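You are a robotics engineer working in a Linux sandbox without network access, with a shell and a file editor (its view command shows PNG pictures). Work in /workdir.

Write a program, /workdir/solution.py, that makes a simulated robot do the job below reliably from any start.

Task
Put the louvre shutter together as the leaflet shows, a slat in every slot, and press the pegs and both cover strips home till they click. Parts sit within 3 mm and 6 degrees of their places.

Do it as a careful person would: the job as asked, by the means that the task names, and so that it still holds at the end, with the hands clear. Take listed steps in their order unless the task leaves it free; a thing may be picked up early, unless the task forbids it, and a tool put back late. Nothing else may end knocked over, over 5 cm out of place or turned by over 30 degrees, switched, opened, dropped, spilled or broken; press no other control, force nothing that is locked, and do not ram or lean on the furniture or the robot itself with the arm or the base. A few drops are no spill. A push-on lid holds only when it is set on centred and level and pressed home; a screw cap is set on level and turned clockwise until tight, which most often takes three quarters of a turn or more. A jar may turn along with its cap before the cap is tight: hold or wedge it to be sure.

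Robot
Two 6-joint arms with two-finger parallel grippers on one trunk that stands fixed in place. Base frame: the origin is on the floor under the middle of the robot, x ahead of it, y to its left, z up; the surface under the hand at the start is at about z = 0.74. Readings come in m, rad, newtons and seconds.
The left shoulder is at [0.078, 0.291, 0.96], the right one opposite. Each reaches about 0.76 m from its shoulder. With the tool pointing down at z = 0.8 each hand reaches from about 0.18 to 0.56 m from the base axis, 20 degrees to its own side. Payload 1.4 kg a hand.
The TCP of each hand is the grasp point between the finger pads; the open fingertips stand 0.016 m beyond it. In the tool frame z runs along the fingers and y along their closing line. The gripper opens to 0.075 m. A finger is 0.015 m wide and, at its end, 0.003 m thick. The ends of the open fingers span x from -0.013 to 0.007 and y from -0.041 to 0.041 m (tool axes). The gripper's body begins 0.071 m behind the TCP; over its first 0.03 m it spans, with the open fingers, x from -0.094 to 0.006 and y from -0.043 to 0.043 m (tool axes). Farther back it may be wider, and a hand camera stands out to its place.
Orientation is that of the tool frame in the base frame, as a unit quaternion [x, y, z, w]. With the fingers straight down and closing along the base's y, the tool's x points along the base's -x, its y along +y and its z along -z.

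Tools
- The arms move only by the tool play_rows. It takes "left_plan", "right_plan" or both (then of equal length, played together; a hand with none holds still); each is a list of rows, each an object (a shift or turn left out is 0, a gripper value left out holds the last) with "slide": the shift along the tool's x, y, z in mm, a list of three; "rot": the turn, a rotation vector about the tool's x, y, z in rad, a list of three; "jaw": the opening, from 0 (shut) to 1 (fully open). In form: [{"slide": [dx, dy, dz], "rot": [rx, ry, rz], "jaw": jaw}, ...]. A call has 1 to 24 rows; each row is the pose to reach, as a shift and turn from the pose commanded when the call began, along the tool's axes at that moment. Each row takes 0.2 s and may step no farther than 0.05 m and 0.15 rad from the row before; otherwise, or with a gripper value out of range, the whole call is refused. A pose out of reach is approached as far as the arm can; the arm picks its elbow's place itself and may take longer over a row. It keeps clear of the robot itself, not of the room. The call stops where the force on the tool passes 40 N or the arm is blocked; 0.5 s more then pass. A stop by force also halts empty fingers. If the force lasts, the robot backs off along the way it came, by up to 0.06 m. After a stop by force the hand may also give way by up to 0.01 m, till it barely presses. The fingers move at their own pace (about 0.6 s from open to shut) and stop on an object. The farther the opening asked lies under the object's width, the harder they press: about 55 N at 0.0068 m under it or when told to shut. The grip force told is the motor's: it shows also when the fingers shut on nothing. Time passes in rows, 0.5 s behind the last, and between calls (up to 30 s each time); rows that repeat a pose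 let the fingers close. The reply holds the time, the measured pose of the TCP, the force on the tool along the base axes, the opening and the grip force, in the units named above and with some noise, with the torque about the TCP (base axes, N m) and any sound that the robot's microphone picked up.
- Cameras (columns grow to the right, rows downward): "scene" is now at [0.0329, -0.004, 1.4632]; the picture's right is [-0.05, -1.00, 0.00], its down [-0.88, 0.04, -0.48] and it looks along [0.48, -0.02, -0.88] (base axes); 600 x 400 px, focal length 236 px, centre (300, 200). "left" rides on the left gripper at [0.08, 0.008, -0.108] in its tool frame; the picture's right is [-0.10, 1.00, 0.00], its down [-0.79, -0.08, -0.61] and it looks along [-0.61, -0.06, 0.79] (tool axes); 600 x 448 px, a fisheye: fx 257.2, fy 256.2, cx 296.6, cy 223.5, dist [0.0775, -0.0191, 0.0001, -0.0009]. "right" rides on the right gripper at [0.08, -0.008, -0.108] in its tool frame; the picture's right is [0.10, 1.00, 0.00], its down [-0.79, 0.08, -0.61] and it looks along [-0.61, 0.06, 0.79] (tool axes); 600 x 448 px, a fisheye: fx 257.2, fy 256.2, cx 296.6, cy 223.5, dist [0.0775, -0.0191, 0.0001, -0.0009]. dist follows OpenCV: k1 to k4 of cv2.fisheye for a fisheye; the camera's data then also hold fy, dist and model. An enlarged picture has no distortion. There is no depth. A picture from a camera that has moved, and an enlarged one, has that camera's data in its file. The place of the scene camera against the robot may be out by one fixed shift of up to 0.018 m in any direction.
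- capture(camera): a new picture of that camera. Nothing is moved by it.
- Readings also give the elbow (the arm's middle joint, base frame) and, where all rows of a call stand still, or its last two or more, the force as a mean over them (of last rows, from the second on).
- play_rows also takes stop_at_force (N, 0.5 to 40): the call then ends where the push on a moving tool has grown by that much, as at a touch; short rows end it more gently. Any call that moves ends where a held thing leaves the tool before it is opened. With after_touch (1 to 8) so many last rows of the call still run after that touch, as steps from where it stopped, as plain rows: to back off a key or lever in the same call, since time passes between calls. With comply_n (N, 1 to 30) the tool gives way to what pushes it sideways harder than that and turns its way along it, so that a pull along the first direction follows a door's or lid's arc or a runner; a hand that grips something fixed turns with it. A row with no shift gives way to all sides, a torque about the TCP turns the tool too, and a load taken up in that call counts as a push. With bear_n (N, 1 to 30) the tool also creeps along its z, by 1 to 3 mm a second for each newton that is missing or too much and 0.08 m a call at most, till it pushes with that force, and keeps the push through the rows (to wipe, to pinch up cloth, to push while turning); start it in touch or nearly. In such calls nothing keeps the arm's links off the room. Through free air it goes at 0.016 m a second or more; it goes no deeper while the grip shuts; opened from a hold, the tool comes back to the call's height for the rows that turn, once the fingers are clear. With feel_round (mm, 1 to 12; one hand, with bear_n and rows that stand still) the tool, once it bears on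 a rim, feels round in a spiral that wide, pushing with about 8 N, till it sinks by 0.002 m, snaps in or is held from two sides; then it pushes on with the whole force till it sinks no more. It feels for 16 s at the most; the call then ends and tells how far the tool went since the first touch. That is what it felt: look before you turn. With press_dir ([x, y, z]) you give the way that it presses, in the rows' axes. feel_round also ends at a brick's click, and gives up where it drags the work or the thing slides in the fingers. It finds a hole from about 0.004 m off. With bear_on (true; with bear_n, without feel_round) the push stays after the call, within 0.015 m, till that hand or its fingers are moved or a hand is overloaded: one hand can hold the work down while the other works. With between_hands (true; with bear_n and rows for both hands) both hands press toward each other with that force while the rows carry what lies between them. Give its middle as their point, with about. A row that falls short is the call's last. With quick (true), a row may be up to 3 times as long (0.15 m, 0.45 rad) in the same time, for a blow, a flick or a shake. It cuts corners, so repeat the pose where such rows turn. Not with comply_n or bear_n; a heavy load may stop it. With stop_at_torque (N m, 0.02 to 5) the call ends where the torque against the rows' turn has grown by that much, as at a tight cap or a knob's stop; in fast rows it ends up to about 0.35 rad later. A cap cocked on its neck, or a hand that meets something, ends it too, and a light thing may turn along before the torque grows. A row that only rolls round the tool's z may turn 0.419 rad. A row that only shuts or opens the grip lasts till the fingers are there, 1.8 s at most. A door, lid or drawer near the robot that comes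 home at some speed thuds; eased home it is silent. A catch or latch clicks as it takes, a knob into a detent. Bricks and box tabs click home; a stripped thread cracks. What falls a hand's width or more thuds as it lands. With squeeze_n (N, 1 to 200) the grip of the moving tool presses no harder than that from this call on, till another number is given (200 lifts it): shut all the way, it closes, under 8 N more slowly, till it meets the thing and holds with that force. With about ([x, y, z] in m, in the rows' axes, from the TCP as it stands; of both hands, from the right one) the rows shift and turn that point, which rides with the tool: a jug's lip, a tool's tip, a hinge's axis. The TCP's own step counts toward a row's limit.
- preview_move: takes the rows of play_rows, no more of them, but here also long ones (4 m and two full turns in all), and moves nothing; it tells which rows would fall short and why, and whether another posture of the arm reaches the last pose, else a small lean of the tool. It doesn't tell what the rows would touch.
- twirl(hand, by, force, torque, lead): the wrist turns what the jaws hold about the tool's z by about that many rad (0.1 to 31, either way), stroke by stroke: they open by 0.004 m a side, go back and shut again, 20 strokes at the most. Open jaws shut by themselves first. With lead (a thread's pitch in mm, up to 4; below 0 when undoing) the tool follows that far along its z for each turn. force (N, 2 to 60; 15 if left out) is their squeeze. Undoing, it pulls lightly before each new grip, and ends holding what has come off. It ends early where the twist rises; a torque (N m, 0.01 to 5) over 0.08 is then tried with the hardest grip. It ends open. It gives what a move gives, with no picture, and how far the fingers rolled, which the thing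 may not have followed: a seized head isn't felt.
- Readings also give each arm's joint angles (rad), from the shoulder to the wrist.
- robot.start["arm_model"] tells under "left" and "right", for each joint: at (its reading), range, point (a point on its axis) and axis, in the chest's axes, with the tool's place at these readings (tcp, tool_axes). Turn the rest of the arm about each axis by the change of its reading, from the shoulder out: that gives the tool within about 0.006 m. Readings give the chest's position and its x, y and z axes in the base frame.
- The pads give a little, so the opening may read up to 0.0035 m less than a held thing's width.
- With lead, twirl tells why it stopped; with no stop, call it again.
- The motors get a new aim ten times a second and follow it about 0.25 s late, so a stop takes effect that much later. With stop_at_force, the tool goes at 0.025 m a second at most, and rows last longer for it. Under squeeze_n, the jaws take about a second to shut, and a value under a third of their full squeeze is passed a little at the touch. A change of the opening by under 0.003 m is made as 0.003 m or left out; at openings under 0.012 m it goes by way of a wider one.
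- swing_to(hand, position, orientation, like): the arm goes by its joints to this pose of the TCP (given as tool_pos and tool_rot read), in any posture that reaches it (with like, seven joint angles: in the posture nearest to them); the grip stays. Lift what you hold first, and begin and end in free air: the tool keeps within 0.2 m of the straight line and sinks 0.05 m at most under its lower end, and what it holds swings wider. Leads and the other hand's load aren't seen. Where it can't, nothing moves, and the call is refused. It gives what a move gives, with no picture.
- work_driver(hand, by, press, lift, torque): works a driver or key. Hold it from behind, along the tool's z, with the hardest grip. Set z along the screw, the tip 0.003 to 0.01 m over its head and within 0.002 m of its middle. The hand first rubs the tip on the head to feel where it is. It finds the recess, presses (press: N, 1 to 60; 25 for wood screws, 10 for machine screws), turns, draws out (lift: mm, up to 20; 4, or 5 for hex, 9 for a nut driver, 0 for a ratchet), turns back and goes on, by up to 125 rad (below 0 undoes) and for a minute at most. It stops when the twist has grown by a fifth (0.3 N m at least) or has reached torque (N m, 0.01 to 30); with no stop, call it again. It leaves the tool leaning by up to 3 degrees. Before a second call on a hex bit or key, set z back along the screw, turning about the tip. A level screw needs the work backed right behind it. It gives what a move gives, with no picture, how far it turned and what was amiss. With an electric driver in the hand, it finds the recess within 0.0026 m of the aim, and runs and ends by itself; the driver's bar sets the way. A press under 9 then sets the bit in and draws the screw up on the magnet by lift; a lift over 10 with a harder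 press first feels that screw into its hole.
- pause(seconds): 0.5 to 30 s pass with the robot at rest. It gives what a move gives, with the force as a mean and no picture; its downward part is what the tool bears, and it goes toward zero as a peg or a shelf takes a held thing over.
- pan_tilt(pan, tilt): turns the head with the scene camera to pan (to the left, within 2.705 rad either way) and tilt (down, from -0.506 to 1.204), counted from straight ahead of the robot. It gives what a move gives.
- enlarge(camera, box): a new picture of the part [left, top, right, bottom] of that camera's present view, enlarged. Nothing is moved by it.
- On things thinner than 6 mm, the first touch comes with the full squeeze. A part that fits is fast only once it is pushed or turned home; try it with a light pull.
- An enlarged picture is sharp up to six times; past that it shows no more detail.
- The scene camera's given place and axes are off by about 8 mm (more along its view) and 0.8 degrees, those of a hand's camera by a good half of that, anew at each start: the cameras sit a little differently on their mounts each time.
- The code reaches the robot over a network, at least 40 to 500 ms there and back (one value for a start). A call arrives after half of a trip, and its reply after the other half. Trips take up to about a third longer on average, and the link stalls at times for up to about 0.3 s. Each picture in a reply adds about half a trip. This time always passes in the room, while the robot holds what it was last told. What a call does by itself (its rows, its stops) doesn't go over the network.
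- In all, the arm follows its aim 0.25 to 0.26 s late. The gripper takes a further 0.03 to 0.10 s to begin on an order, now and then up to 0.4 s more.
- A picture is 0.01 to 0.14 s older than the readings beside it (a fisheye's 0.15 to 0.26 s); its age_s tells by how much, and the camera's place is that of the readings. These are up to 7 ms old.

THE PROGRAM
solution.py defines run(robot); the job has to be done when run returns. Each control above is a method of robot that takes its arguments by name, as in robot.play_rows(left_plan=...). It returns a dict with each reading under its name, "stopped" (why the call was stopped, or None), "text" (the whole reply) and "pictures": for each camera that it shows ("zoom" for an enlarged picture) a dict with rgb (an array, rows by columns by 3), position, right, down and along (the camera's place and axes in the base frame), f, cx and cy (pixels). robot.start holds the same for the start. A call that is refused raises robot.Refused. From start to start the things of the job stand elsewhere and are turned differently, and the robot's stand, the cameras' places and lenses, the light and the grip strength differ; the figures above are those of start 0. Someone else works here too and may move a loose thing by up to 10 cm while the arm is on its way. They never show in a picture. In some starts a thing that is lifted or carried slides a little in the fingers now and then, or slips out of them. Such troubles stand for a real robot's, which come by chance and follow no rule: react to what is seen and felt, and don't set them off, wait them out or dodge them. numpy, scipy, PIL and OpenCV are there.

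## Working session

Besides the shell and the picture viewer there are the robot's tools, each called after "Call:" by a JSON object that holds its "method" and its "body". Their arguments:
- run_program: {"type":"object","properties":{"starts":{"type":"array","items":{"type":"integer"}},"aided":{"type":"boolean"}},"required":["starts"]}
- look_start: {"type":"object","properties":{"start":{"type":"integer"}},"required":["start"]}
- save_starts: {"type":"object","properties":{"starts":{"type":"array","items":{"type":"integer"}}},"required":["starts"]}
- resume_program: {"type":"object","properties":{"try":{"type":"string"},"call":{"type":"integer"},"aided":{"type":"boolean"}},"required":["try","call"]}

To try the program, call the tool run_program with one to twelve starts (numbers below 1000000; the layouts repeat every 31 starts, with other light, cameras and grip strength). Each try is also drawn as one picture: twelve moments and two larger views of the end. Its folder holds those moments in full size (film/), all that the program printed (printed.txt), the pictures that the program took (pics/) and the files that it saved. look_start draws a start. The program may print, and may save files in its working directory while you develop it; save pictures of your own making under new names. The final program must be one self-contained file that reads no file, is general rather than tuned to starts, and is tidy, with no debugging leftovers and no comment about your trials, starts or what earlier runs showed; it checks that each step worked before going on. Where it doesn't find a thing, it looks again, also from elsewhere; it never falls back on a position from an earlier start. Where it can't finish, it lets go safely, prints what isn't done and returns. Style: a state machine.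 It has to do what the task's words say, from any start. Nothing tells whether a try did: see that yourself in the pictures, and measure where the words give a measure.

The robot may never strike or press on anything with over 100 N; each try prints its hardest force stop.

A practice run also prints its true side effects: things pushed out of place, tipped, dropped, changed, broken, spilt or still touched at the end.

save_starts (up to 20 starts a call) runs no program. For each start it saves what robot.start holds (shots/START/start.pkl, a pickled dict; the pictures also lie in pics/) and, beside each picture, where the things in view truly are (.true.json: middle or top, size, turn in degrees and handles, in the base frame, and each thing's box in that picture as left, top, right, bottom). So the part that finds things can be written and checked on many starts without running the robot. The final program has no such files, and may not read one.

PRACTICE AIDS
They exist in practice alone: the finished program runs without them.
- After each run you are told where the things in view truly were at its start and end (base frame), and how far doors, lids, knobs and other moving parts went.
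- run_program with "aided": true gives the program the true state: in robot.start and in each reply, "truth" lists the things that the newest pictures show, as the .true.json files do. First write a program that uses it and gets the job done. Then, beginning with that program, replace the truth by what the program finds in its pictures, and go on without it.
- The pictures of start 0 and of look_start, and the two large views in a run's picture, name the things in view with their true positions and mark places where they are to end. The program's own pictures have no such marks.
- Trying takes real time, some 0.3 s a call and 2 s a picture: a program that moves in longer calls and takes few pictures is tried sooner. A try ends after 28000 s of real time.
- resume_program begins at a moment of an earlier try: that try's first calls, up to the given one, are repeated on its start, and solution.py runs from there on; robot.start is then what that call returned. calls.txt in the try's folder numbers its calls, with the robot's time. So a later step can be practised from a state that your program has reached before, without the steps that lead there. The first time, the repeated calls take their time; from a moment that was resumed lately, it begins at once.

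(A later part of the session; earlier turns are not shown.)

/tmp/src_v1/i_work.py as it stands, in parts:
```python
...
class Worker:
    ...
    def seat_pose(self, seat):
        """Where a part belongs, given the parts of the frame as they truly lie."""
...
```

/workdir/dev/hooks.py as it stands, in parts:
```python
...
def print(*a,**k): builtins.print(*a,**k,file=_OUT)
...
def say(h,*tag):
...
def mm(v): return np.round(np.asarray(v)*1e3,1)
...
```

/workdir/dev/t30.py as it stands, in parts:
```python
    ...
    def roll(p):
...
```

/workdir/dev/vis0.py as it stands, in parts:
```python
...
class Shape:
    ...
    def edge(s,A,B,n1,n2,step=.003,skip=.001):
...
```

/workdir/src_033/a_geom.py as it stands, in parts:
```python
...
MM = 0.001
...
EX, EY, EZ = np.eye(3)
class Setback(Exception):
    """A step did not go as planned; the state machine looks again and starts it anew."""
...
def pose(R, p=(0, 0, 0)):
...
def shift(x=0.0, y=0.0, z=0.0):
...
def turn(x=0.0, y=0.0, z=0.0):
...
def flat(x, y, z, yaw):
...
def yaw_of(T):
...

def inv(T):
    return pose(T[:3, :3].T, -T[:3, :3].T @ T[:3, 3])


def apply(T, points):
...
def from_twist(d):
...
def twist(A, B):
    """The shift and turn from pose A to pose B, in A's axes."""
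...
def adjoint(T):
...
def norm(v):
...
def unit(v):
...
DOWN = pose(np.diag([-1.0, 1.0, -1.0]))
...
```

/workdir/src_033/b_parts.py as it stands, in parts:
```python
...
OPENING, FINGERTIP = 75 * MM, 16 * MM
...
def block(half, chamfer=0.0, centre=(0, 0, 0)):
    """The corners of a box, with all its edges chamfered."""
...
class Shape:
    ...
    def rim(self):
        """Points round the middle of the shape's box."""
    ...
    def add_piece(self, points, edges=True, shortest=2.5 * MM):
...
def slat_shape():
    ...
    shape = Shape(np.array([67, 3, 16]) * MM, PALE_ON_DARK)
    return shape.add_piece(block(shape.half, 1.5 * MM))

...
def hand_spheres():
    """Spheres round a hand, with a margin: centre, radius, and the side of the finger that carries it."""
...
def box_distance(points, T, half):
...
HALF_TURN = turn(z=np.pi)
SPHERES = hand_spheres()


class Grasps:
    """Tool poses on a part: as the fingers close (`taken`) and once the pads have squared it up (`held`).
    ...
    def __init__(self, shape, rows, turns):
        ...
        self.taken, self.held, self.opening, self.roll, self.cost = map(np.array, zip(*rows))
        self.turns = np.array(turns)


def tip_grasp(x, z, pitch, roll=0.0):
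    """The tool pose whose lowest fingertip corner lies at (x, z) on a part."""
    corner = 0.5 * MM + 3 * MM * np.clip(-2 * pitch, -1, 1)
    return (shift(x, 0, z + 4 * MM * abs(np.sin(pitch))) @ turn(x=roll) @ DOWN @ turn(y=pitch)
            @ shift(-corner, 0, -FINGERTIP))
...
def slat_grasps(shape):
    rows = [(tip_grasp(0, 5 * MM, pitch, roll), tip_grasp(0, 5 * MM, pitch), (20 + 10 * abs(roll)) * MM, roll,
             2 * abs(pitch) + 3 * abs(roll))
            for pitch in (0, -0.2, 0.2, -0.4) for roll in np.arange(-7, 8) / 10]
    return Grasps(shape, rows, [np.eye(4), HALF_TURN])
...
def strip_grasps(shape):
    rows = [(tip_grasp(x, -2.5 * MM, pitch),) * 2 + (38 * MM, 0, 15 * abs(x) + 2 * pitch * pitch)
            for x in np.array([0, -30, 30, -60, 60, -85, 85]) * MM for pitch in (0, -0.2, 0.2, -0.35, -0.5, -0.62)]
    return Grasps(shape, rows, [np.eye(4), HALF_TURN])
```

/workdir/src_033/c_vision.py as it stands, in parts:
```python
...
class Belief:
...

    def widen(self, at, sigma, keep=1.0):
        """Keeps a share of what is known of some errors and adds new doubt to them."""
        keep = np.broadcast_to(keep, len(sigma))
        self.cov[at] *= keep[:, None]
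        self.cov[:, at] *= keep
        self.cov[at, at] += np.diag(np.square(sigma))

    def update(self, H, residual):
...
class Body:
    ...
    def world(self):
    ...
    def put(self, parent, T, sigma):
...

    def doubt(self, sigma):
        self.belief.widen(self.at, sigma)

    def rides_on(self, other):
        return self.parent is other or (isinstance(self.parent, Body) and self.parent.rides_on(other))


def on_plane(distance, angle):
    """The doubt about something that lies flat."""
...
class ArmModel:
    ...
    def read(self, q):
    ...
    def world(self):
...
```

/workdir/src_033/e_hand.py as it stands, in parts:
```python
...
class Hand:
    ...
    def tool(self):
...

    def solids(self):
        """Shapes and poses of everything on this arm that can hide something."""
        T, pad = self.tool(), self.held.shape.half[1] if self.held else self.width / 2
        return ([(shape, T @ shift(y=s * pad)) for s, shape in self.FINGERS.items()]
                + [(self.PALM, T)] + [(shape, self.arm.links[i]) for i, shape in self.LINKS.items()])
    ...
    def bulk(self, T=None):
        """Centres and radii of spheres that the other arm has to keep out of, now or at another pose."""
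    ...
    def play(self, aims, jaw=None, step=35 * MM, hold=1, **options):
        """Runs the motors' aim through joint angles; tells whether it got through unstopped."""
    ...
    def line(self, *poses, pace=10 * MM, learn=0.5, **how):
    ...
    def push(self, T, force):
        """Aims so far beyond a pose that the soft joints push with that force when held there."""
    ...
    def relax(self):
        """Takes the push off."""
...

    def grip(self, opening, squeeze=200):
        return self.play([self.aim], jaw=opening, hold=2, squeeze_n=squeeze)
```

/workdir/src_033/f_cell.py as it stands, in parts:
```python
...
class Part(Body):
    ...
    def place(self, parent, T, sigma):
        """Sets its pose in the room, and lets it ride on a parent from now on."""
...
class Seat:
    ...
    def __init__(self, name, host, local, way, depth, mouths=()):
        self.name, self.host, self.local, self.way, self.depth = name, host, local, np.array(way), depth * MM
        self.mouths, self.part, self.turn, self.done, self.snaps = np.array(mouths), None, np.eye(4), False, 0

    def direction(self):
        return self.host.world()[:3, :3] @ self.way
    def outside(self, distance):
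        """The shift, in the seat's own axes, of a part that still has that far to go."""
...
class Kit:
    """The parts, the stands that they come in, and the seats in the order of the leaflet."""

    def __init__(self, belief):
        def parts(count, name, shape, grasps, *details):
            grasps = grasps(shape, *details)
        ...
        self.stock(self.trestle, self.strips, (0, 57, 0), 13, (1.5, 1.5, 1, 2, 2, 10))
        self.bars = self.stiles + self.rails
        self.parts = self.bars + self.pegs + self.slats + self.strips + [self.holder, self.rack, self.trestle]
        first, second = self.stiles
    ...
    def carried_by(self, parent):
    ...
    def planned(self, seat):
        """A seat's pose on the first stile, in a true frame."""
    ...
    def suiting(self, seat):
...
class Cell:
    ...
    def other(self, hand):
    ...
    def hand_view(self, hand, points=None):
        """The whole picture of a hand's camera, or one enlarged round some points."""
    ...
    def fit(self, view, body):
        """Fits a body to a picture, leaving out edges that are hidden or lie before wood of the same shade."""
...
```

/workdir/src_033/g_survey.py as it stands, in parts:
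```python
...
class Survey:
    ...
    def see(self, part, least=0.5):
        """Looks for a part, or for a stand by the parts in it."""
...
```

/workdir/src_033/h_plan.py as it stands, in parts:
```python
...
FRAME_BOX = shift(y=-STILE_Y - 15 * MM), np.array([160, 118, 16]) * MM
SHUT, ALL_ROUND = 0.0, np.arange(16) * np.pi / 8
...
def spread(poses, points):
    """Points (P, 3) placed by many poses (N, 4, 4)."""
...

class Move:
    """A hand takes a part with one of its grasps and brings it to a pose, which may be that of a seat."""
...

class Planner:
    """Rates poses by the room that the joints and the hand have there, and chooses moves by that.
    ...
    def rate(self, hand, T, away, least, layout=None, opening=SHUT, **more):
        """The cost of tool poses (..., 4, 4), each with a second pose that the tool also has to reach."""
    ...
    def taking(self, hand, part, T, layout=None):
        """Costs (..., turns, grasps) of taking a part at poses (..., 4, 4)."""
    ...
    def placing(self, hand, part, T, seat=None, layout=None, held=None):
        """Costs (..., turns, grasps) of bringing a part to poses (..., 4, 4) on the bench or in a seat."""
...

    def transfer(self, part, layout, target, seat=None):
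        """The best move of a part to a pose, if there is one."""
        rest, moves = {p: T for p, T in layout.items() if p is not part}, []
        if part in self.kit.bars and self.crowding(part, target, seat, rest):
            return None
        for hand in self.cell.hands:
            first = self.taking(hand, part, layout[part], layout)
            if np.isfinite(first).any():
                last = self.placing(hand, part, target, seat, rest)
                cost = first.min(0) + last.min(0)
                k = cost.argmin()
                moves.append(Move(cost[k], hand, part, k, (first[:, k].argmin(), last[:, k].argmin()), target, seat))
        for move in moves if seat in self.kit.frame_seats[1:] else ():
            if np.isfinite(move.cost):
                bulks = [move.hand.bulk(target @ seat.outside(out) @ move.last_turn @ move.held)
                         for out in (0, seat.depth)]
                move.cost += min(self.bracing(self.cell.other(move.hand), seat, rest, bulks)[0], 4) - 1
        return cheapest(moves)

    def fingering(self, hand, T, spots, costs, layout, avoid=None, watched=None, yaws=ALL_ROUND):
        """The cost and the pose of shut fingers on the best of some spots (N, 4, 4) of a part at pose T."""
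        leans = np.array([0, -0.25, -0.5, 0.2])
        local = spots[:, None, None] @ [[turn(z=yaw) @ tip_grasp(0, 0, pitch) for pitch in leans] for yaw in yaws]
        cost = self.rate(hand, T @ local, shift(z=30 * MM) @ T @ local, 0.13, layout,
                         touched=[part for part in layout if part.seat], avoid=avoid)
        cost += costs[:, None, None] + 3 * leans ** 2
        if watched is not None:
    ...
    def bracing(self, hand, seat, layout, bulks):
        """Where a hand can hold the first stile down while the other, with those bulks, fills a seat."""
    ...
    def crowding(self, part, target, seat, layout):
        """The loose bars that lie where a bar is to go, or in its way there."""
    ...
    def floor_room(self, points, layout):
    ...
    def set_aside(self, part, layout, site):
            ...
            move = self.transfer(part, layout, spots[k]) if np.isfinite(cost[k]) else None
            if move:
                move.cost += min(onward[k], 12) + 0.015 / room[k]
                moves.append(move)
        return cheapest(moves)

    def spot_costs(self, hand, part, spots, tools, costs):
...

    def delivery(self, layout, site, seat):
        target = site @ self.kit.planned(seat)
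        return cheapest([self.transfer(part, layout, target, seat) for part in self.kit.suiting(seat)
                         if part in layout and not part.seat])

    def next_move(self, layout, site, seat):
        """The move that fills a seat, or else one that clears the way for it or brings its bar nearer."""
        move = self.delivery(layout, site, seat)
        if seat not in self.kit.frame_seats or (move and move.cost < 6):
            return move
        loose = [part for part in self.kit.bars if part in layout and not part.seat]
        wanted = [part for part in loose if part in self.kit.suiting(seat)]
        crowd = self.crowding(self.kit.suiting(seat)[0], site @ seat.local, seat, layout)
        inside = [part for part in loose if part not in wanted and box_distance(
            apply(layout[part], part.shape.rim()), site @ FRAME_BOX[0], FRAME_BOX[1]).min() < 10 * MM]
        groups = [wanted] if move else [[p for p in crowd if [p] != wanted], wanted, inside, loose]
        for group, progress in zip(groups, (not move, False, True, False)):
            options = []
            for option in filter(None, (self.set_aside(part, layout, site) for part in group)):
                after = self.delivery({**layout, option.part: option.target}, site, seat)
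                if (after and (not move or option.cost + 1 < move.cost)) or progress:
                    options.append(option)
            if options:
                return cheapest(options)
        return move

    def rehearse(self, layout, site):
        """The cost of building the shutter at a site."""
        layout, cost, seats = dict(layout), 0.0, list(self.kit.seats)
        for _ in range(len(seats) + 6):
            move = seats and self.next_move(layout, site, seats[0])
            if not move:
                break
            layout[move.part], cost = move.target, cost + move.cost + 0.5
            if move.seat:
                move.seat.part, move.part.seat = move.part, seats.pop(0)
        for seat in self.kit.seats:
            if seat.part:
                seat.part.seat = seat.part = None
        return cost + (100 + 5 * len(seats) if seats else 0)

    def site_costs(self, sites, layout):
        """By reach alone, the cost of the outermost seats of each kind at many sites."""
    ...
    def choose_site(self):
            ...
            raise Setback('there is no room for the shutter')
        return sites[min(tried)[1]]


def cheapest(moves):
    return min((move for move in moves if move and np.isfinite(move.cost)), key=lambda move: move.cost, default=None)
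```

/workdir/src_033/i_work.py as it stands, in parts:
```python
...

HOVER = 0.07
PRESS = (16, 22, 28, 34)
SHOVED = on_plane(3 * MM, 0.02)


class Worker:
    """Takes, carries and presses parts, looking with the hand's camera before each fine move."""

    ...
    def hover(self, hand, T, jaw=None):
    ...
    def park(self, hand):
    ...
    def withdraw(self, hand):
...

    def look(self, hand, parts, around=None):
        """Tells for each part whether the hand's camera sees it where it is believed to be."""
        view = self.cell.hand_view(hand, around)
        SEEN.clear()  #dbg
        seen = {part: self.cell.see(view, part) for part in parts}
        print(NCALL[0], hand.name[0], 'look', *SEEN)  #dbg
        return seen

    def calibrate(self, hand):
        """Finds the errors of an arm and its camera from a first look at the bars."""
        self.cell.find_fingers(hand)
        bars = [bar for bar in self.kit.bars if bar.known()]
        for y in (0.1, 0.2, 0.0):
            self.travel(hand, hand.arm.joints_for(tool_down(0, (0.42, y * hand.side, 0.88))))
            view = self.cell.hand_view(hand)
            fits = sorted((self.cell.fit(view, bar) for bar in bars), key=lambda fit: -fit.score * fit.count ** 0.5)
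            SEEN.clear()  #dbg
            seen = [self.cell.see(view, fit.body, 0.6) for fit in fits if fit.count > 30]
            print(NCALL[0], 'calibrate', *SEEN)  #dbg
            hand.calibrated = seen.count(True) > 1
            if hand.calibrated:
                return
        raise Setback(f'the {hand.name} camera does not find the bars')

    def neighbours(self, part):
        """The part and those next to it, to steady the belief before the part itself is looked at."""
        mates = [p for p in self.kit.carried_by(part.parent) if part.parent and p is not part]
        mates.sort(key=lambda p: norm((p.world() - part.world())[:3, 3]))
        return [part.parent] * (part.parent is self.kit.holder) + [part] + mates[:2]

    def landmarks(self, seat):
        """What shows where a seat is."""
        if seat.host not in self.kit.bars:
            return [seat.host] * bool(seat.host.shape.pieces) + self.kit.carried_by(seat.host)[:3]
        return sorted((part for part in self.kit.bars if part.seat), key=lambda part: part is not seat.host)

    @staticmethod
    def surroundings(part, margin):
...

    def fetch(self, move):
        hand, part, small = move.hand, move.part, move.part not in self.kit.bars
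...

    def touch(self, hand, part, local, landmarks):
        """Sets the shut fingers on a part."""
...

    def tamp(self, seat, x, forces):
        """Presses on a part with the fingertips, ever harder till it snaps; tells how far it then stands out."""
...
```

```bash
cd /workdir; python3 - <<'E'
import re
def sub(fn,a,b,count=1):
    s=open(fn).read(); assert a in s,(fn,a); open(fn,'w').write(s.replace(a,b,count))
# geometry
sub('src/a_geom.py','''def inv(T):''','''QUARTER_TURNS = np.array([pose(R.round()) for R in Rotation.create_group('O').as_matrix()])


def squared(T):
    """The pose at T's place whose axes lie along those of the parent, as near to T's own as may be."""
    return shift(*T[:3, 3]) @ QUARTER_TURNS[(QUARTER_TURNS * T).sum((1, 2)).argmax()]


def inv(T):''')
# parts
sub('src/b_parts.py',"return shape.add_piece(block(shape.half, 1.5 * MM))","return shape.add_piece(block(shape.half, 1.5 * MM), shortest=1.5 * MM)")
sub('src/b_parts.py','''    rows = [(tip_grasp(0, 5 * MM, pitch, roll), tip_grasp(0, 5 * MM, pitch), (20 + 10 * abs(roll)) * MM, roll,
             2 * abs(pitch) + 3 * abs(roll))
            for pitch in (0, -0.2, 0.2, -0.4) for roll in np.arange(-7, 8) / 10]''','''    rows = [(tip_grasp(0, 5 * MM, pitch, roll), tip_grasp(0, 5 * MM, pitch), 20 * MM, roll,
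             2 * abs(pitch) + 3 * abs(roll)) for pitch in (0, -0.2, 0.2, -0.4) for roll in (0, -0.1, 0.1)]''')
sub('src/b_parts.py','''    rows = [(tip_grasp(x, -2.5 * MM, pitch),) * 2 + (38 * MM, 0, 15 * abs(x) + 2 * pitch * pitch)
            for x in np.array([0, -30, 30, -60, 60, -85, 85]) * MM for pitch in (0, -0.2, 0.2, -0.35, -0.5, -0.62)]''','''    """A strip is best held where one of its ends lies just below the camera."""
    costs = {-60: 0, -45: 0.1, -80: 0.5, -30: 0.6, 0: 2.5, 30: 3, 60: 3.5}
    rows = [(tip_grasp(x * MM, -2.5 * MM, pitch),) * 2 + (38 * MM, 0, cost + 2 * pitch * pitch)
            for x, cost in costs.items() for pitch in (0, -0.2, 0.2, -0.35, -0.5, -0.62)]''')
# belief
sub('src/c_vision.py','''    def widen(self, at, sigma, keep=1.0):
        """Keeps a share of what is known of some errors and adds new doubt to them."""
        keep = np.broadcast_to(keep, len(sigma))
        self.cov[at] *= keep[:, None]
        self.cov[:, at] *= keep
        self.cov[at, at] += np.diag(np.square(sigma))
''','''    def widen(self, at, sigma, keep=1.0):
        """Keeps a share of what is known of some errors and adds new doubt to them."""
        keep = np.broadcast_to(keep, len(sigma))
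        self.cov[at] *= keep[:, None]
        self.cov[:, at] *= keep
        self.cov[at, at] += np.diag(np.square(sigma))
''')
sub('src/c_vision.py','''    def doubt(self, sigma):
        self.belief.widen(self.at, sigma)

    def rides_on(self, other):
        return self.parent is other or (isinstance(self.parent, Body) and self.parent.rides_on(other))
''','''    def doubt(self, sigma, pivot=np.eye(4)):
        """Allows for its having moved along and about the axes of a pose on it."""
        self.belief.cov[self.at, self.at] += adjoint(pivot) * np.square(sigma) @ adjoint(pivot).T
''')
E
grep -n "rides_on\|\.origin\|Rotation" src/*.py
```

```text
src/a_geom.py:14:from scipy.spatial.transform import Rotation
src/a_geom.py:57:QUARTER_TURNS = np.array([pose(R.round()) for R in Rotation.create_group('O').as_matrix()])
src/f_cell.py:13:        self.grasps, self.found, self.seat, self.origin = grasps, False, None, None
src/i_work.py:101:        part.origin = Seat(part.name, part.parent, part.T @ move.first_turn, -EZ, 12)
src/j_job.py:100:                origin = hand.held.origin
src/j_job.py:108:                hand.held.put(hand.held.origin.host, hand.held.origin.local, on_plane(2 * MM, 0.02))
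```

```bash
cd /workdir; python3 - <<'E'
def sub(fn,a,b,count=1):
    s=open(fn).read(); assert a in s,(fn,a); open(fn,'w').write(s.replace(a,b,count))
def span(fn,a,b,new):
    s=open(fn).read(); i=s.index(a); j=s.index(b,i) if b else len(s); open(fn,'w').write(s[:i]+new+s[j:])
f='src/b_parts.py'
sub(f,'''SPHERES = hand_spheres()

''','''SPHERES = hand_spheres()
Grasp = collections.namedtuple('Grasp', 'taken held opening roll')

''')
sub(f,'''        self.turns = np.array(turns)
''','''        self.turns = np.array(turns)

    def pick(self, costs):
        """The cheapest grasp by costs (turns, grasps)."""
        t, k = np.unravel_index(costs.argmin(), costs.shape)
        return Grasp(self.turns[t] @ self.taken[k], self.held[k], self.opening[k], self.roll[k])
''')
f='src/f_cell.py'
sub(f,'''        self.grasps, self.found, self.seat, self.origin = grasps, False, None, None
''','''        self.grasps, self.found, self.seat, self.origin = grasps, False, None, None
''')
sub(f,'''        self.mouths, self.part, self.turn, self.done, self.snaps = np.array(mouths), None, np.eye(4), False, 0

''','''        self.mouths, self.part, self.turn = np.array(mouths), None, np.eye(4)
        self.done, self.snaps, self.presses = False, 0, 0

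    def fill(self, part):
        self.part, part.seat = part, self

    def vacate(self):
        self.part.seat = self.part = None
        self.done, self.snaps, self.presses = False, 0, 0

''')
sub(f,'''        self.bars = self.stiles + self.rails
''','''        self.bars, self.drawn = self.stiles + self.rails, 0.0
''')
sub(f,'''    """The parts, the stands that they come in, and the seats in the order of the leaflet."""''','''    """The parts, the stands that they come in, and the seats in the order of the leaflet.

    `drawn` tells how far the slat rack has been drawn toward the robot.
    """''')

f='src/h_plan.py'
span(f,'class Move:','class Planner:','''# A hand takes a part with a grasp, and uses a skill to bring it to a target pose, which may be that of a seat.
Move = collections.namedtuple('Move', 'cost skill hand part grasp target seat', defaults=[None])


def dearer(move, cost):
    return move._replace(cost=move.cost + cost)


def cheapest(moves):
    return min((move for move in moves if move and np.isfinite(move.cost)), key=lambda move: move.cost, default=None)


''')
span(f,'''

def cheapest(moves):
    return min((move for move in moves if move and np.isfinite(move.cost)), key=lambda move: move.cost, default=None)
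''' if False else '        return sites[min(tried)[1]]',None,'        return sites[min(tried)[1]]\n')
span(f,'    def transfer(self','    def fingering(','''    def transfer(self, part, layout, target, seat=None):
        """The best move of a part to a pose, if there is one."""
        rest, moves = {p: T for p, T in layout.items() if p is not part}, []
        if part in self.kit.bars and self.crowding(part, target, seat, rest):
            return None
        for hand in self.cell.hands:
            first = self.taking(hand, part, layout[part], layout)
            if np.isinf(first).all():
                continue
            last = self.placing(hand, part, target, seat, rest)
            costs = first + last.min(0)
            grasp, end = part.grasps.pick(costs), part.grasps.turns[last[:, costs.min(0).argmin()].argmin()]
            move = Move(costs.min(), 'insert' if seat and seat.depth else 'lay', hand, part, grasp, target @ end, seat)
            if seat in self.kit.frame_seats[1:] and np.isfinite(move.cost):
                bulks = [hand.bulk(target @ seat.outside(out) @ end @ grasp.held) for out in (0, seat.depth)]
                move = dearer(move, min(self.bracing(self.cell.other(hand), seat, rest, bulks)[0], 4) - 1)
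            moves.append(move)
        return cheapest(moves)

    def going_on(self, hand, layout, site, seat):
        """The move that brings a held part to a seat just as it is held, if there is one."""
        part, target = hand.held, site @ self.kit.planned(seat)
        costs = self.placing(hand, part, target, seat, layout, inv(part.T)[None])[:, 0]
        return cheapest([Move(costs.min(), 'insert', hand, part, None, target @ part.grasps.turns[costs.argmin()], seat)])

''')
sub(f,'''            if move:
                move.cost += min(onward[k], 12) + 0.015 / room[k]
                moves.append(move)
        return cheapest(moves)
''','''            moves.append(move and dearer(move, min(onward[k], 12) + 0.015 / room[k]))
        return cheapest(moves)
''')
span(f,'    def delivery(self','    def site_costs(','''    def delivery(self, layout, site, seat):
        target = site @ self.kit.planned(seat)
        return cheapest([self.transfer(part, layout, target, seat) for part in self.kit.suiting(seat)
                         if part in layout and not part.seat])

    def is_far(self, bar, T):
        """Whether no hand can take a bar without rolling it far over."""
        easy = np.abs(bar.grasps.roll) < 0.3
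        return min((self.taking(hand, bar, T) - bar.grasps.cost)[:, easy].min() for hand in self.cell.hands) > 1.35

    def raking(self, bar, layout):
        """The move in which the back of a finger draws a far bar toward the robot, as far as there is room."""
        T = layout[bar] @ turn(z=np.pi * (layout[bar][0, 1] < 0))
        stops = np.array([T @ shift(y=-way) for way in np.arange(1, 11) * 10 * MM])
        room = self.floor_room(spread(stops, bar.shape.rim()), {p: U for p, U in layout.items() if p is not bar})
        stops = stops[np.minimum.accumulate(room) > 16 * MM]
        if len(stops) < 2:
            return None
        stop = next((U for U, before in zip(stops[2:], stops) if not self.is_far(bar, before)), stops[-1])
        ways = np.array(list(itertools.product((0.55, 0.7, 0.8, 0.9), (0, -0.2, 0.2, -0.4), (0, np.pi))))
        local = np.array([shift(0, 18 * MM, 16 * MM) @ turn(x=roll) @ shift(y=4 * MM) @ turn(z=flip) @ DOWN
                          @ turn(y=pitch) for roll, pitch, flip in ways])
        moves = []
        for hand in self.cell.hands:
            costs = 2 * ways[:, 0] + 3 * ways[:, 1] ** 2 + sum(
                self.rate(hand, U @ local, shift(z=30 * MM) @ U @ local, 0.1, {**layout, bar: U}, touched=[bar])
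                for U in (T, stop)) / 2
            grasp = Grasp(inv(layout[bar]) @ T @ local[costs.argmin()], None, SHUT, 0)
            moves.append(Move(costs.min(), 'rake', hand, bar, grasp, stop @ inv(T) @ layout[bar]))
        return cheapest(moves)

    def bar_move(self, layout, site, seat):
        """The move that fills a seat of the frame, or else one that clears the way or brings a bar nearer."""
        loose = [part for part in self.kit.bars if part in layout and not part.seat]
        far = [part for part in loose if self.is_far(part, layout[part])]
        move = cheapest([self.raking(part, layout) for part in far]) or self.delivery(layout, site, seat)
        if move and (move.cost < 6 or not move.seat):
            return move
        wanted = [part for part in loose if part in self.kit.suiting(seat)]
        crowd = self.crowding(self.kit.suiting(seat)[0], site @ seat.local, seat, layout)
        inside = [part for part in loose if part not in wanted and box_distance(
            apply(layout[part], part.shape.rim()), site @ FRAME_BOX[0], FRAME_BOX[1]).min() < 10 * MM]
        before = [p for part in far for p in self.crowding(part, shift(-40 * MM) @ layout[part], None, layout)
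                  if p is not part]
        groups = [wanted] if move else [[p for p in crowd if [p] != wanted], wanted, inside + before, loose]
        for group, progress in zip(groups, (not move, False, True, False)):
            options = []
            for option in filter(None, (self.set_aside(part, layout, site) for part in group)):
                after = self.delivery({**layout, option.part: option.target}, site, seat)
                if (after and (not move or option.cost + 1 < move.cost)) or progress:
                    options.append(option)
            if options:
                return cheapest(options)
        return move

    def drawing(self, layout, slats):
        """Slides the rack nearer if the last of its slats is out of reach, and back once that is needless."""
        T = layout[self.kit.rack]
        way = -T[:3, 1] * np.sign(T[0, 1])

        def reach(distance):
            return min(self.taking(hand, slats[-1], shift(*distance * way) @ layout[slats[-1]]).min()
                       for hand in self.cell.hands)

        if reach(0) > 1.65:
            distance = next((d for d in np.arange(25, 200, 10) * MM if reach(d - 10 * MM) < 1.1), 0)
        else:
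            distance = -self.kit.drawn * (self.kit.drawn > 25 * MM and reach(-self.kit.drawn) < 1.3)
        moves = []
        for hand, slat in itertools.product(self.cell.hands, slats if distance else ()):
            target = shift(*distance * way) @ layout[slat]
            costs = self.taking(hand, slat, layout[slat], layout) + self.taking(hand, slat, target)
            moves.append(Move(costs.min(), 'draw', hand, slat, slat.grasps.pick(costs), target))
        return cheapest(moves)

    def slat_move(self, layout, site, seat):
        """The slats are taken from the rack's far end, so that the near ones are left to slide it by."""
        slats = sorted(self.kit.carried_by(self.kit.rack), key=lambda slat: layout[slat][0, 3])
        moves = (self.transfer(slat, layout, site @ seat.local, seat) for slat in reversed(slats))
        return slats and self.drawing(layout, slats) or next(filter(None, moves), None)

    def next_move(self, layout, site, seat):
        choose = {'stile': self.bar_move, 'rail': self.bar_move, 'slat': self.slat_move}.get(seat.name, self.delivery)
        return choose(layout, site, seat)

    def rehearse(self, layout, site):
        """The cost of building the shutter at a site."""
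        layout, cost = dict(layout), 0.0
        seats = [seat for seat in self.kit.seats if seat not in self.kit.slat_seats[1:-1]]
        for _ in range(len(seats) + 8):
            choose = self.bar_move if seats and seats[0] in self.kit.frame_seats else self.delivery
            move = seats and choose(layout, site, seats[0])
            if not move:
                break
            layout[move.part], cost = move.target, cost + move.cost + 0.5
            if move.seat:
                seats.pop(0).fill(move.part)
        for seat in self.kit.seats:
            if seat.part:
                seat.vacate()
        return cost + (100 + 5 * len(seats) if seats else 0)

''')
E
tail -5 src/h_plan.py; cat dev/t12.py | head -30
```

```text
            print('site', np.round((sites[k] @ shift(y=-STILE_Y))[:2, 3], 3), round(np.degrees(yaw_of(sites[k]))), round(room[k], 3), round(cost[k], 1), round(tried[-1][0], 1))  #dbg
            cost[norm((sites - sites[k]).reshape(-1, 16) * np.tile((0.1, 0.1, 0, 1), 4)) < 0.045] = np.inf
        if not tried:
            raise Setback('there is no room for the shutter')
        return sites[min(tried)[1]]
exec(open('/workdir/dev/lib.py').read())
class R: pass
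def fake(s):
    old=s>=10
    L=log_of(s) if old else list(log_at(f'024_start{s}').values())
    r=R(); r.start=pickle.load(open(f'/workdir/shots/{s}/start.pkl','rb')); c=Cell(r); n=[0]
    for h in c.hands: h.read(L[0]['r'])
    def pic(cam,box=None):
        n[0]+=1
        if n[0]<=3: return L[n[0]-1]['pic']
        for l in ([] if old else L[3:]):
            if np.abs(np.array(l['box'])-box).max()<5: return l['pic']
        return L[1 if (box[0]+box[2])/2<(L[1]['box'][2]+L[2]['box'][0])/2 else 2]['pic']
    c.picture=pic; return L,c
if __name__=='__main__':
  for s in map(int,sys.argv[1:]):
    t=time.time(); L,c=fake(s); sv=Survey(c); k=c.kit
    print(s,[p.name for p in k.parts if not p.known()],k.holder.T[:2,3],f'{time.time()-t:.0f}s',flush=True)
    c.picture=None; c.robot=None; c.overview=None; c.bench=sv.bench
    pickle.dump(c,open(f'/tmp/surv{s}.pkl','wb'))
```

```bash
cd /workdir; python3 - <<'E'
def sub(fn,a,b,count=1):
    s=open(fn).read(); assert a in s,(fn,a); open(fn,'w').write(s.replace(a,b,count))
def span(fn,a,b,new):
    s=open(fn).read(); i=s.index(a); j=s.index(b,i) if b else len(s); open(fn,'w').write(s[:i]+new+s[j:])
f='src/e_hand.py'
sub(f,'''    def solids(self):
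        """Shapes and poses of everything on this arm that can hide something."""
        T, pad = self.tool(), self.held.shape.half[1] if self.held else self.width / 2
''','''    def span(self):
        """How thick the held part is between the pads."""
        return 2 * self.held.shape.half[np.abs(self.held.T[1, :3]).argmax()]

    def holds(self):
        return -3.5 * MM < self.width - self.span() < 2 * MM

    def doubt_grip(self, sigma):
        """Allows for the held part having moved between the pads."""
        self.held.doubt(sigma, squared(inv(self.held.T) @ shift(z=8 * MM)))

    def solids(self):
        """Shapes and poses of everything on this arm that can hide something."""
        T, pad = self.tool(), (self.span() if self.held else self.width) / 2
''')
sub(f,'''    def grip(self, opening, squeeze=200):
        return self.play([self.aim], jaw=opening, hold=2, squeeze_n=squeeze)''','''    def grip(self, opening):
        return self.play([self.aim], jaw=opening, hold=2)''')
f='src/i_work.py'
span(f,'HOVER = 0.07','class Worker:','''HOVER = 0.07
PRESS = (16, 21, 25, 29, 33)
SHOVED = on_plane(3 * MM, 0.02)
SLID, SWUNG = np.array([2.5, 0, 1, 0, 25, 0]) * MM, np.array([4, 0, 3, 0, 150, 0]) * MM


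''')
span(f,'    def look(self, hand, parts, around=None):','    def calibrate(','''    def look(self, hand, parts, around=None):
        """Tells for each part whether the hand's camera sees it where it is believed to be."""
        view = self.cell.hand_view(hand, around)
        SEEN.clear()  #dbg
        seen = {part: self.cell.see(view, part) for part in parts}
        print(NCALL[0], hand.name[0], 'look', *SEEN)  #dbg
        return seen

    def check_grip(self, hand):
        if not hand.holds():
            raise Setback(f'the {hand.held.name} is not in the fingers')

    def find_held(self, hand, view, landmarks=()):
        """Looks at a part that may have slid in the fingers; if that does not explain the picture, it has swung."""
        part, belief = hand.held, self.cell.belief
        self.check_grip(hand)
        hand.doubt_grip(SLID)
        score, cov = self.cell.fit(view, part).score, belief.cov.copy()
        if score < 0.75:
            hand.doubt_grip(SWUNG)
            print('swung?', round(score, 2), round(self.cell.fit(view, part).score, 2))  #dbg
            if self.cell.fit(view, part).score < max(score + 0.15, 0.7):
                belief.cov = cov
        SEEN.clear()  #dbg
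        seen = {body: self.cell.see(view, body) for body in [part, *landmarks]}
        print(NCALL[0], hand.name[0], 'look held' if view.camera is hand.camera else 'look SCENE', *SEEN)  #dbg
        return seen

''')
span(f,'    def landmarks(self, seat):','    @staticmethod','''    def landmarks(self, seat):
        """What shows where a seat is."""
        return sorted((part for part in self.kit.bars if part.seat), key=lambda part: part is not seat.host)

''')
span(f,'    def fetch(self, move):','    def touch(','''    def grasp(self, move):
        hand, part, grasp = move.hand, move.part, move.grasp

        def goal(out):
            return part.world() @ grasp.taken @ shift(z=-out)

        clear = (31 if part in self.kit.bars else 17) * MM
        self.hover(hand, goal(clear), grasp.opening)
        seen = self.look(hand, self.neighbours(part))[part]
        for _ in range(3):
            if seen:
                hand.line(goal(clear + 7 * MM), goal(clear), hold=2)
                seen = self.look(hand, [part], self.surroundings(part, 22 * MM))[part]
            if not seen:
                self.kit.lose(part)
                raise Setback(f'the {part.name} is not where it was')
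            hand.way_out = [goal(clear)]
            hand.line(goal(clear - 2 * MM), goal(0), pace=6 * MM, learn=0)
            miss = twist(goal(0), hand.tool())
            say(hand, 'at grasp', mm(miss))  #dbg
            if norm(miss[:3]) < 5 * MM:
                break
            part.doubt(on_plane(2 * MM, 0.01))
        else:
            raise Setback(f'the fingers do not get round the {part.name}')
        hand.grip(SHUT)
        part.origin = part.parent, part.T @ grasp.taken @ inv(grasp.held)
        part.origin = part.parent, part.T @ squared(shift(*-(grasp.taken @ inv(grasp.held))[:3, 3]) @ grasp.taken @ inv(grasp.held))
        part.put(hand.arm, inv(grasp.held @ from_twist(miss * (1, 0, 1, 0, 1, 0))), np.zeros(6))
        hand.held, hand.way_out = part, None
        hand.doubt_grip(np.array([1.2, 0.3, 0.8 + 10 * abs(grasp.roll), 8, 15, 5]) * MM)

    def fetch(self, move):
        hand, part = move.hand, move.part
        self.grasp(move)
        if not part.seat:
            hand.line(shift(z=26 * MM) @ hand.tool(), pace=7 * MM)
        self.check_grip(hand)
        if part.name == 'strip':
            self.look(hand, [part])

    def release(self, hand, parent, T, sigma):
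        """Lets the held part go, believing it at a pose, and draws the fingers back."""
        part, opening = hand.held, hand.span() + (7 if hand.held.name == 'slat' else 12) * MM
        hand.relax()
        part.place(parent, T, sigma)
        hand.held = hand.way_out = None
        hand.grip(opening)
        hand.line(hand.tool() @ shift(z=-(36 if part in self.kit.bars else 20) * MM), learn=0, hold=2)

    def lay(self, hand, target):
        """Lays the held part down on the bench."""
        part = hand.held

        def goal(up):
            return shift(z=up) @ target @ inv(part.T)

        self.hover(hand, goal(20 * MM))
        self.find_held(hand, self.cell.hand_view(hand))
        hand.line(goal(15 * MM), goal(6 * MM))
        hand.line(goal(0), pace=4 * MM, force=-(1.5 + part.weight) * EZ, learn=0)
        say(hand, 'laid', mm(twist(goal(0), hand.tool())))  #dbg
        moved = part.world() @ inv(target)
        T = flat(*part.world()[:2, 3], target[2, 3], yaw_of(moved)) @ pose(target[:3, :3])
        self.release(hand, None, T, np.zeros(6))
        part.doubt(SHOVED, pose(T[:3, :3].T))
        if not self.look(hand, [part])[part]:
            self.kit.lose(part)
            raise Setback(f'the {part.name} is not where it was laid')

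    def draw(self, move):
        """Slides the rack along by one of its slats."""
        hand, slat, rack = move.hand, move.part, self.kit.rack
        way, lift = (move.target - slat.world())[:3, 3], shift(z=3 * MM)
        self.grasp(move)
        start = hand.tool()
        try:
            self.check_grip(hand)
            hand.line(lift @ start, shift(*way) @ lift @ start, pace=8 * MM, force=1.5 * unit(way), learn=0, hold=2)
        finally:
            moved = unit(way) * (unit(way) @ (hand.tool() - start)[:3, 3])
            say(hand, 'drawn', mm(way), mm((hand.tool() - start)[:3, 3]))  #dbg
            self.kit.drawn -= moved[0]
            rack.place(None, shift(*moved) @ rack.world(), SHOVED)
            self.release(hand, rack, rack.world() @ slat.origin[1], Kit.IN_RACK)
        if not self.look(hand, self.neighbours(slat))[slat]:
            raise Setback('the slat rack is not where it was drawn')

    def rake(self, move):
        """Draws a bar nearer with the back of a finger that lies on its far edge."""
        hand, bar = move.hand, move.part
        way = (move.target - bar.world())[:3, 3]

        def goal(up):
            return shift(z=up) @ bar.world() @ move.grasp.taken

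        self.hover(hand, goal(20 * MM), SHUT)
        if not self.look(hand, [bar])[bar]:
            self.kit.lose(bar)
            raise Setback(f'the {bar.name} is not where it was')
        hand.line(goal(22 * MM), goal(12 * MM))
        hand.way_out = [goal(25 * MM)]
        hand.line(goal(0), pace=4 * MM, force=-2.5 * EZ, learn=0)
        say(hand, 'on the edge', mm((hand.tool() - goal(0))[:3, 3]))  #dbg
        hand.line(shift(*way) @ goal(0), pace=6 * MM, force=(1 + bar.weight) * unit(way) - 2.5 * EZ, learn=0)
        say(hand, 'raked', mm(way), mm((hand.tool() - goal(0))[:3, 3]))  #dbg
        moved = unit(way) * (unit(way) @ (hand.tool() - goal(0))[:3, 3])
        bar.place(None, shift(*moved) @ bar.world(), on_plane(8 * MM, 0.08))
        hand.way_out = [shift(z=25 * MM) @ hand.tool()]
        self.withdraw(hand)
        if not self.look(hand, [bar])[bar]:
            self.kit.lose(bar)
            raise Setback(f'the {bar.name} is not where it was drawn')

''')
sub(f,'''        part.origin = part.parent, part.T @ grasp.taken @ inv(grasp.held)
        part.origin = part.parent, part.T @ squared(shift(*-(grasp.taken @ inv(grasp.held))[:3, 3]) @ grasp.taken @ inv(grasp.held))
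''','''        part.origin = part.parent, part.T @ grasp.turn
''')
sub('src/b_parts.py',"'taken held opening roll')","'turn taken held opening roll')")
sub('src/b_parts.py',"return Grasp(self.turns[t] @ self.taken[k],","return Grasp(self.turns[t], self.turns[t] @ self.taken[k],")
sub('src/h_plan.py',"grasp = Grasp(inv(layout[bar]) @ T @ local[costs.argmin()], None, SHUT, 0)","grasp = Grasp(None, inv(layout[bar]) @ T @ local[costs.argmin()], None, SHUT, 0)")
span(f,'    def tamp(self','Knack = ','''    def tamp(self, seat, x, forces, most_proud):
        """Presses on a part with the fingertips, ever harder till it snaps; tells how far it stood out at first."""
        part, layout, snaps = seat.part, self.kit.layout(), self.cell.snaps
        spot = shift(x, 0, part.shape.half[2])
        yaws = (0, np.pi) if part.name == 'slat' else ALL_ROUND
        options = [(*self.planner.fingering(hand, part.world(), spot[None], np.zeros(1), layout, yaws=yaws), hand)
                   for hand in self.cell.hands]
        cost, local, hand = min(options, key=lambda option: option[0])
        if np.isinf(cost):
            raise Setback(f'no hand gets at the {part.name}')
        self.park(self.cell.other(hand))
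        self.touch(hand, part, local, self.landmarks(seat) + [part])
        home, heights = self.kit.seat_pose(seat) @ seat.turn @ local, []

        def proud():
            return (apply(home, FINGERTIP * EZ) - apply(hand.tool(), FINGERTIP * EZ)) @ seat.direction()

        for force in forces:
            if self.cell.snaps == snaps and min(heights, default=0) < most_proud:
                hand.push(shift(*(3 * MM - proud()) * seat.direction()) @ home, force * seat.direction())
                heights.append(proud())
                say(hand, 'tamped', force, mm(proud()), mm(twist(home, hand.tool())))  #dbg
        seat.snaps += self.cell.snaps - snaps
        height = min(height for height, force in zip(heights, forces) if force < 26)
        self.withdraw(hand)
        self.settle(seat, 0 if seat.snaps else height)
        self.look(hand, self.landmarks(seat) + [part])
        print('   to go', mm(self.kit.to_go(seat, part)))  #dbg
        return height

    def settle(self, seat, proud):
        """Believes a part in its seat, about that far out."""
        sigma = np.abs(seat.outside(2 * MM + max(proud, 0) / 2)[:3, 3]) + 0.6 * MM
        T = self.kit.seat_pose(seat) @ seat.outside(max(proud, 0)) @ seat.turn
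        seat.part.place(seat.host, T, np.r_[sigma, 0.005, 0.005, 0.012])


''')
E
grep -n "def release" -A10 src/i_work.py | head -5
```

```text
135:    def release(self, hand, parent, T, sigma):
136-        """Lets the held part go, believing it at a pose, and draws the fingers back."""
137-        part, opening = hand.held, hand.span() + (7 if hand.held.name == 'slat' else 12) * MM
138-        hand.relax()
139-        part.place(parent, T, sigma)
```

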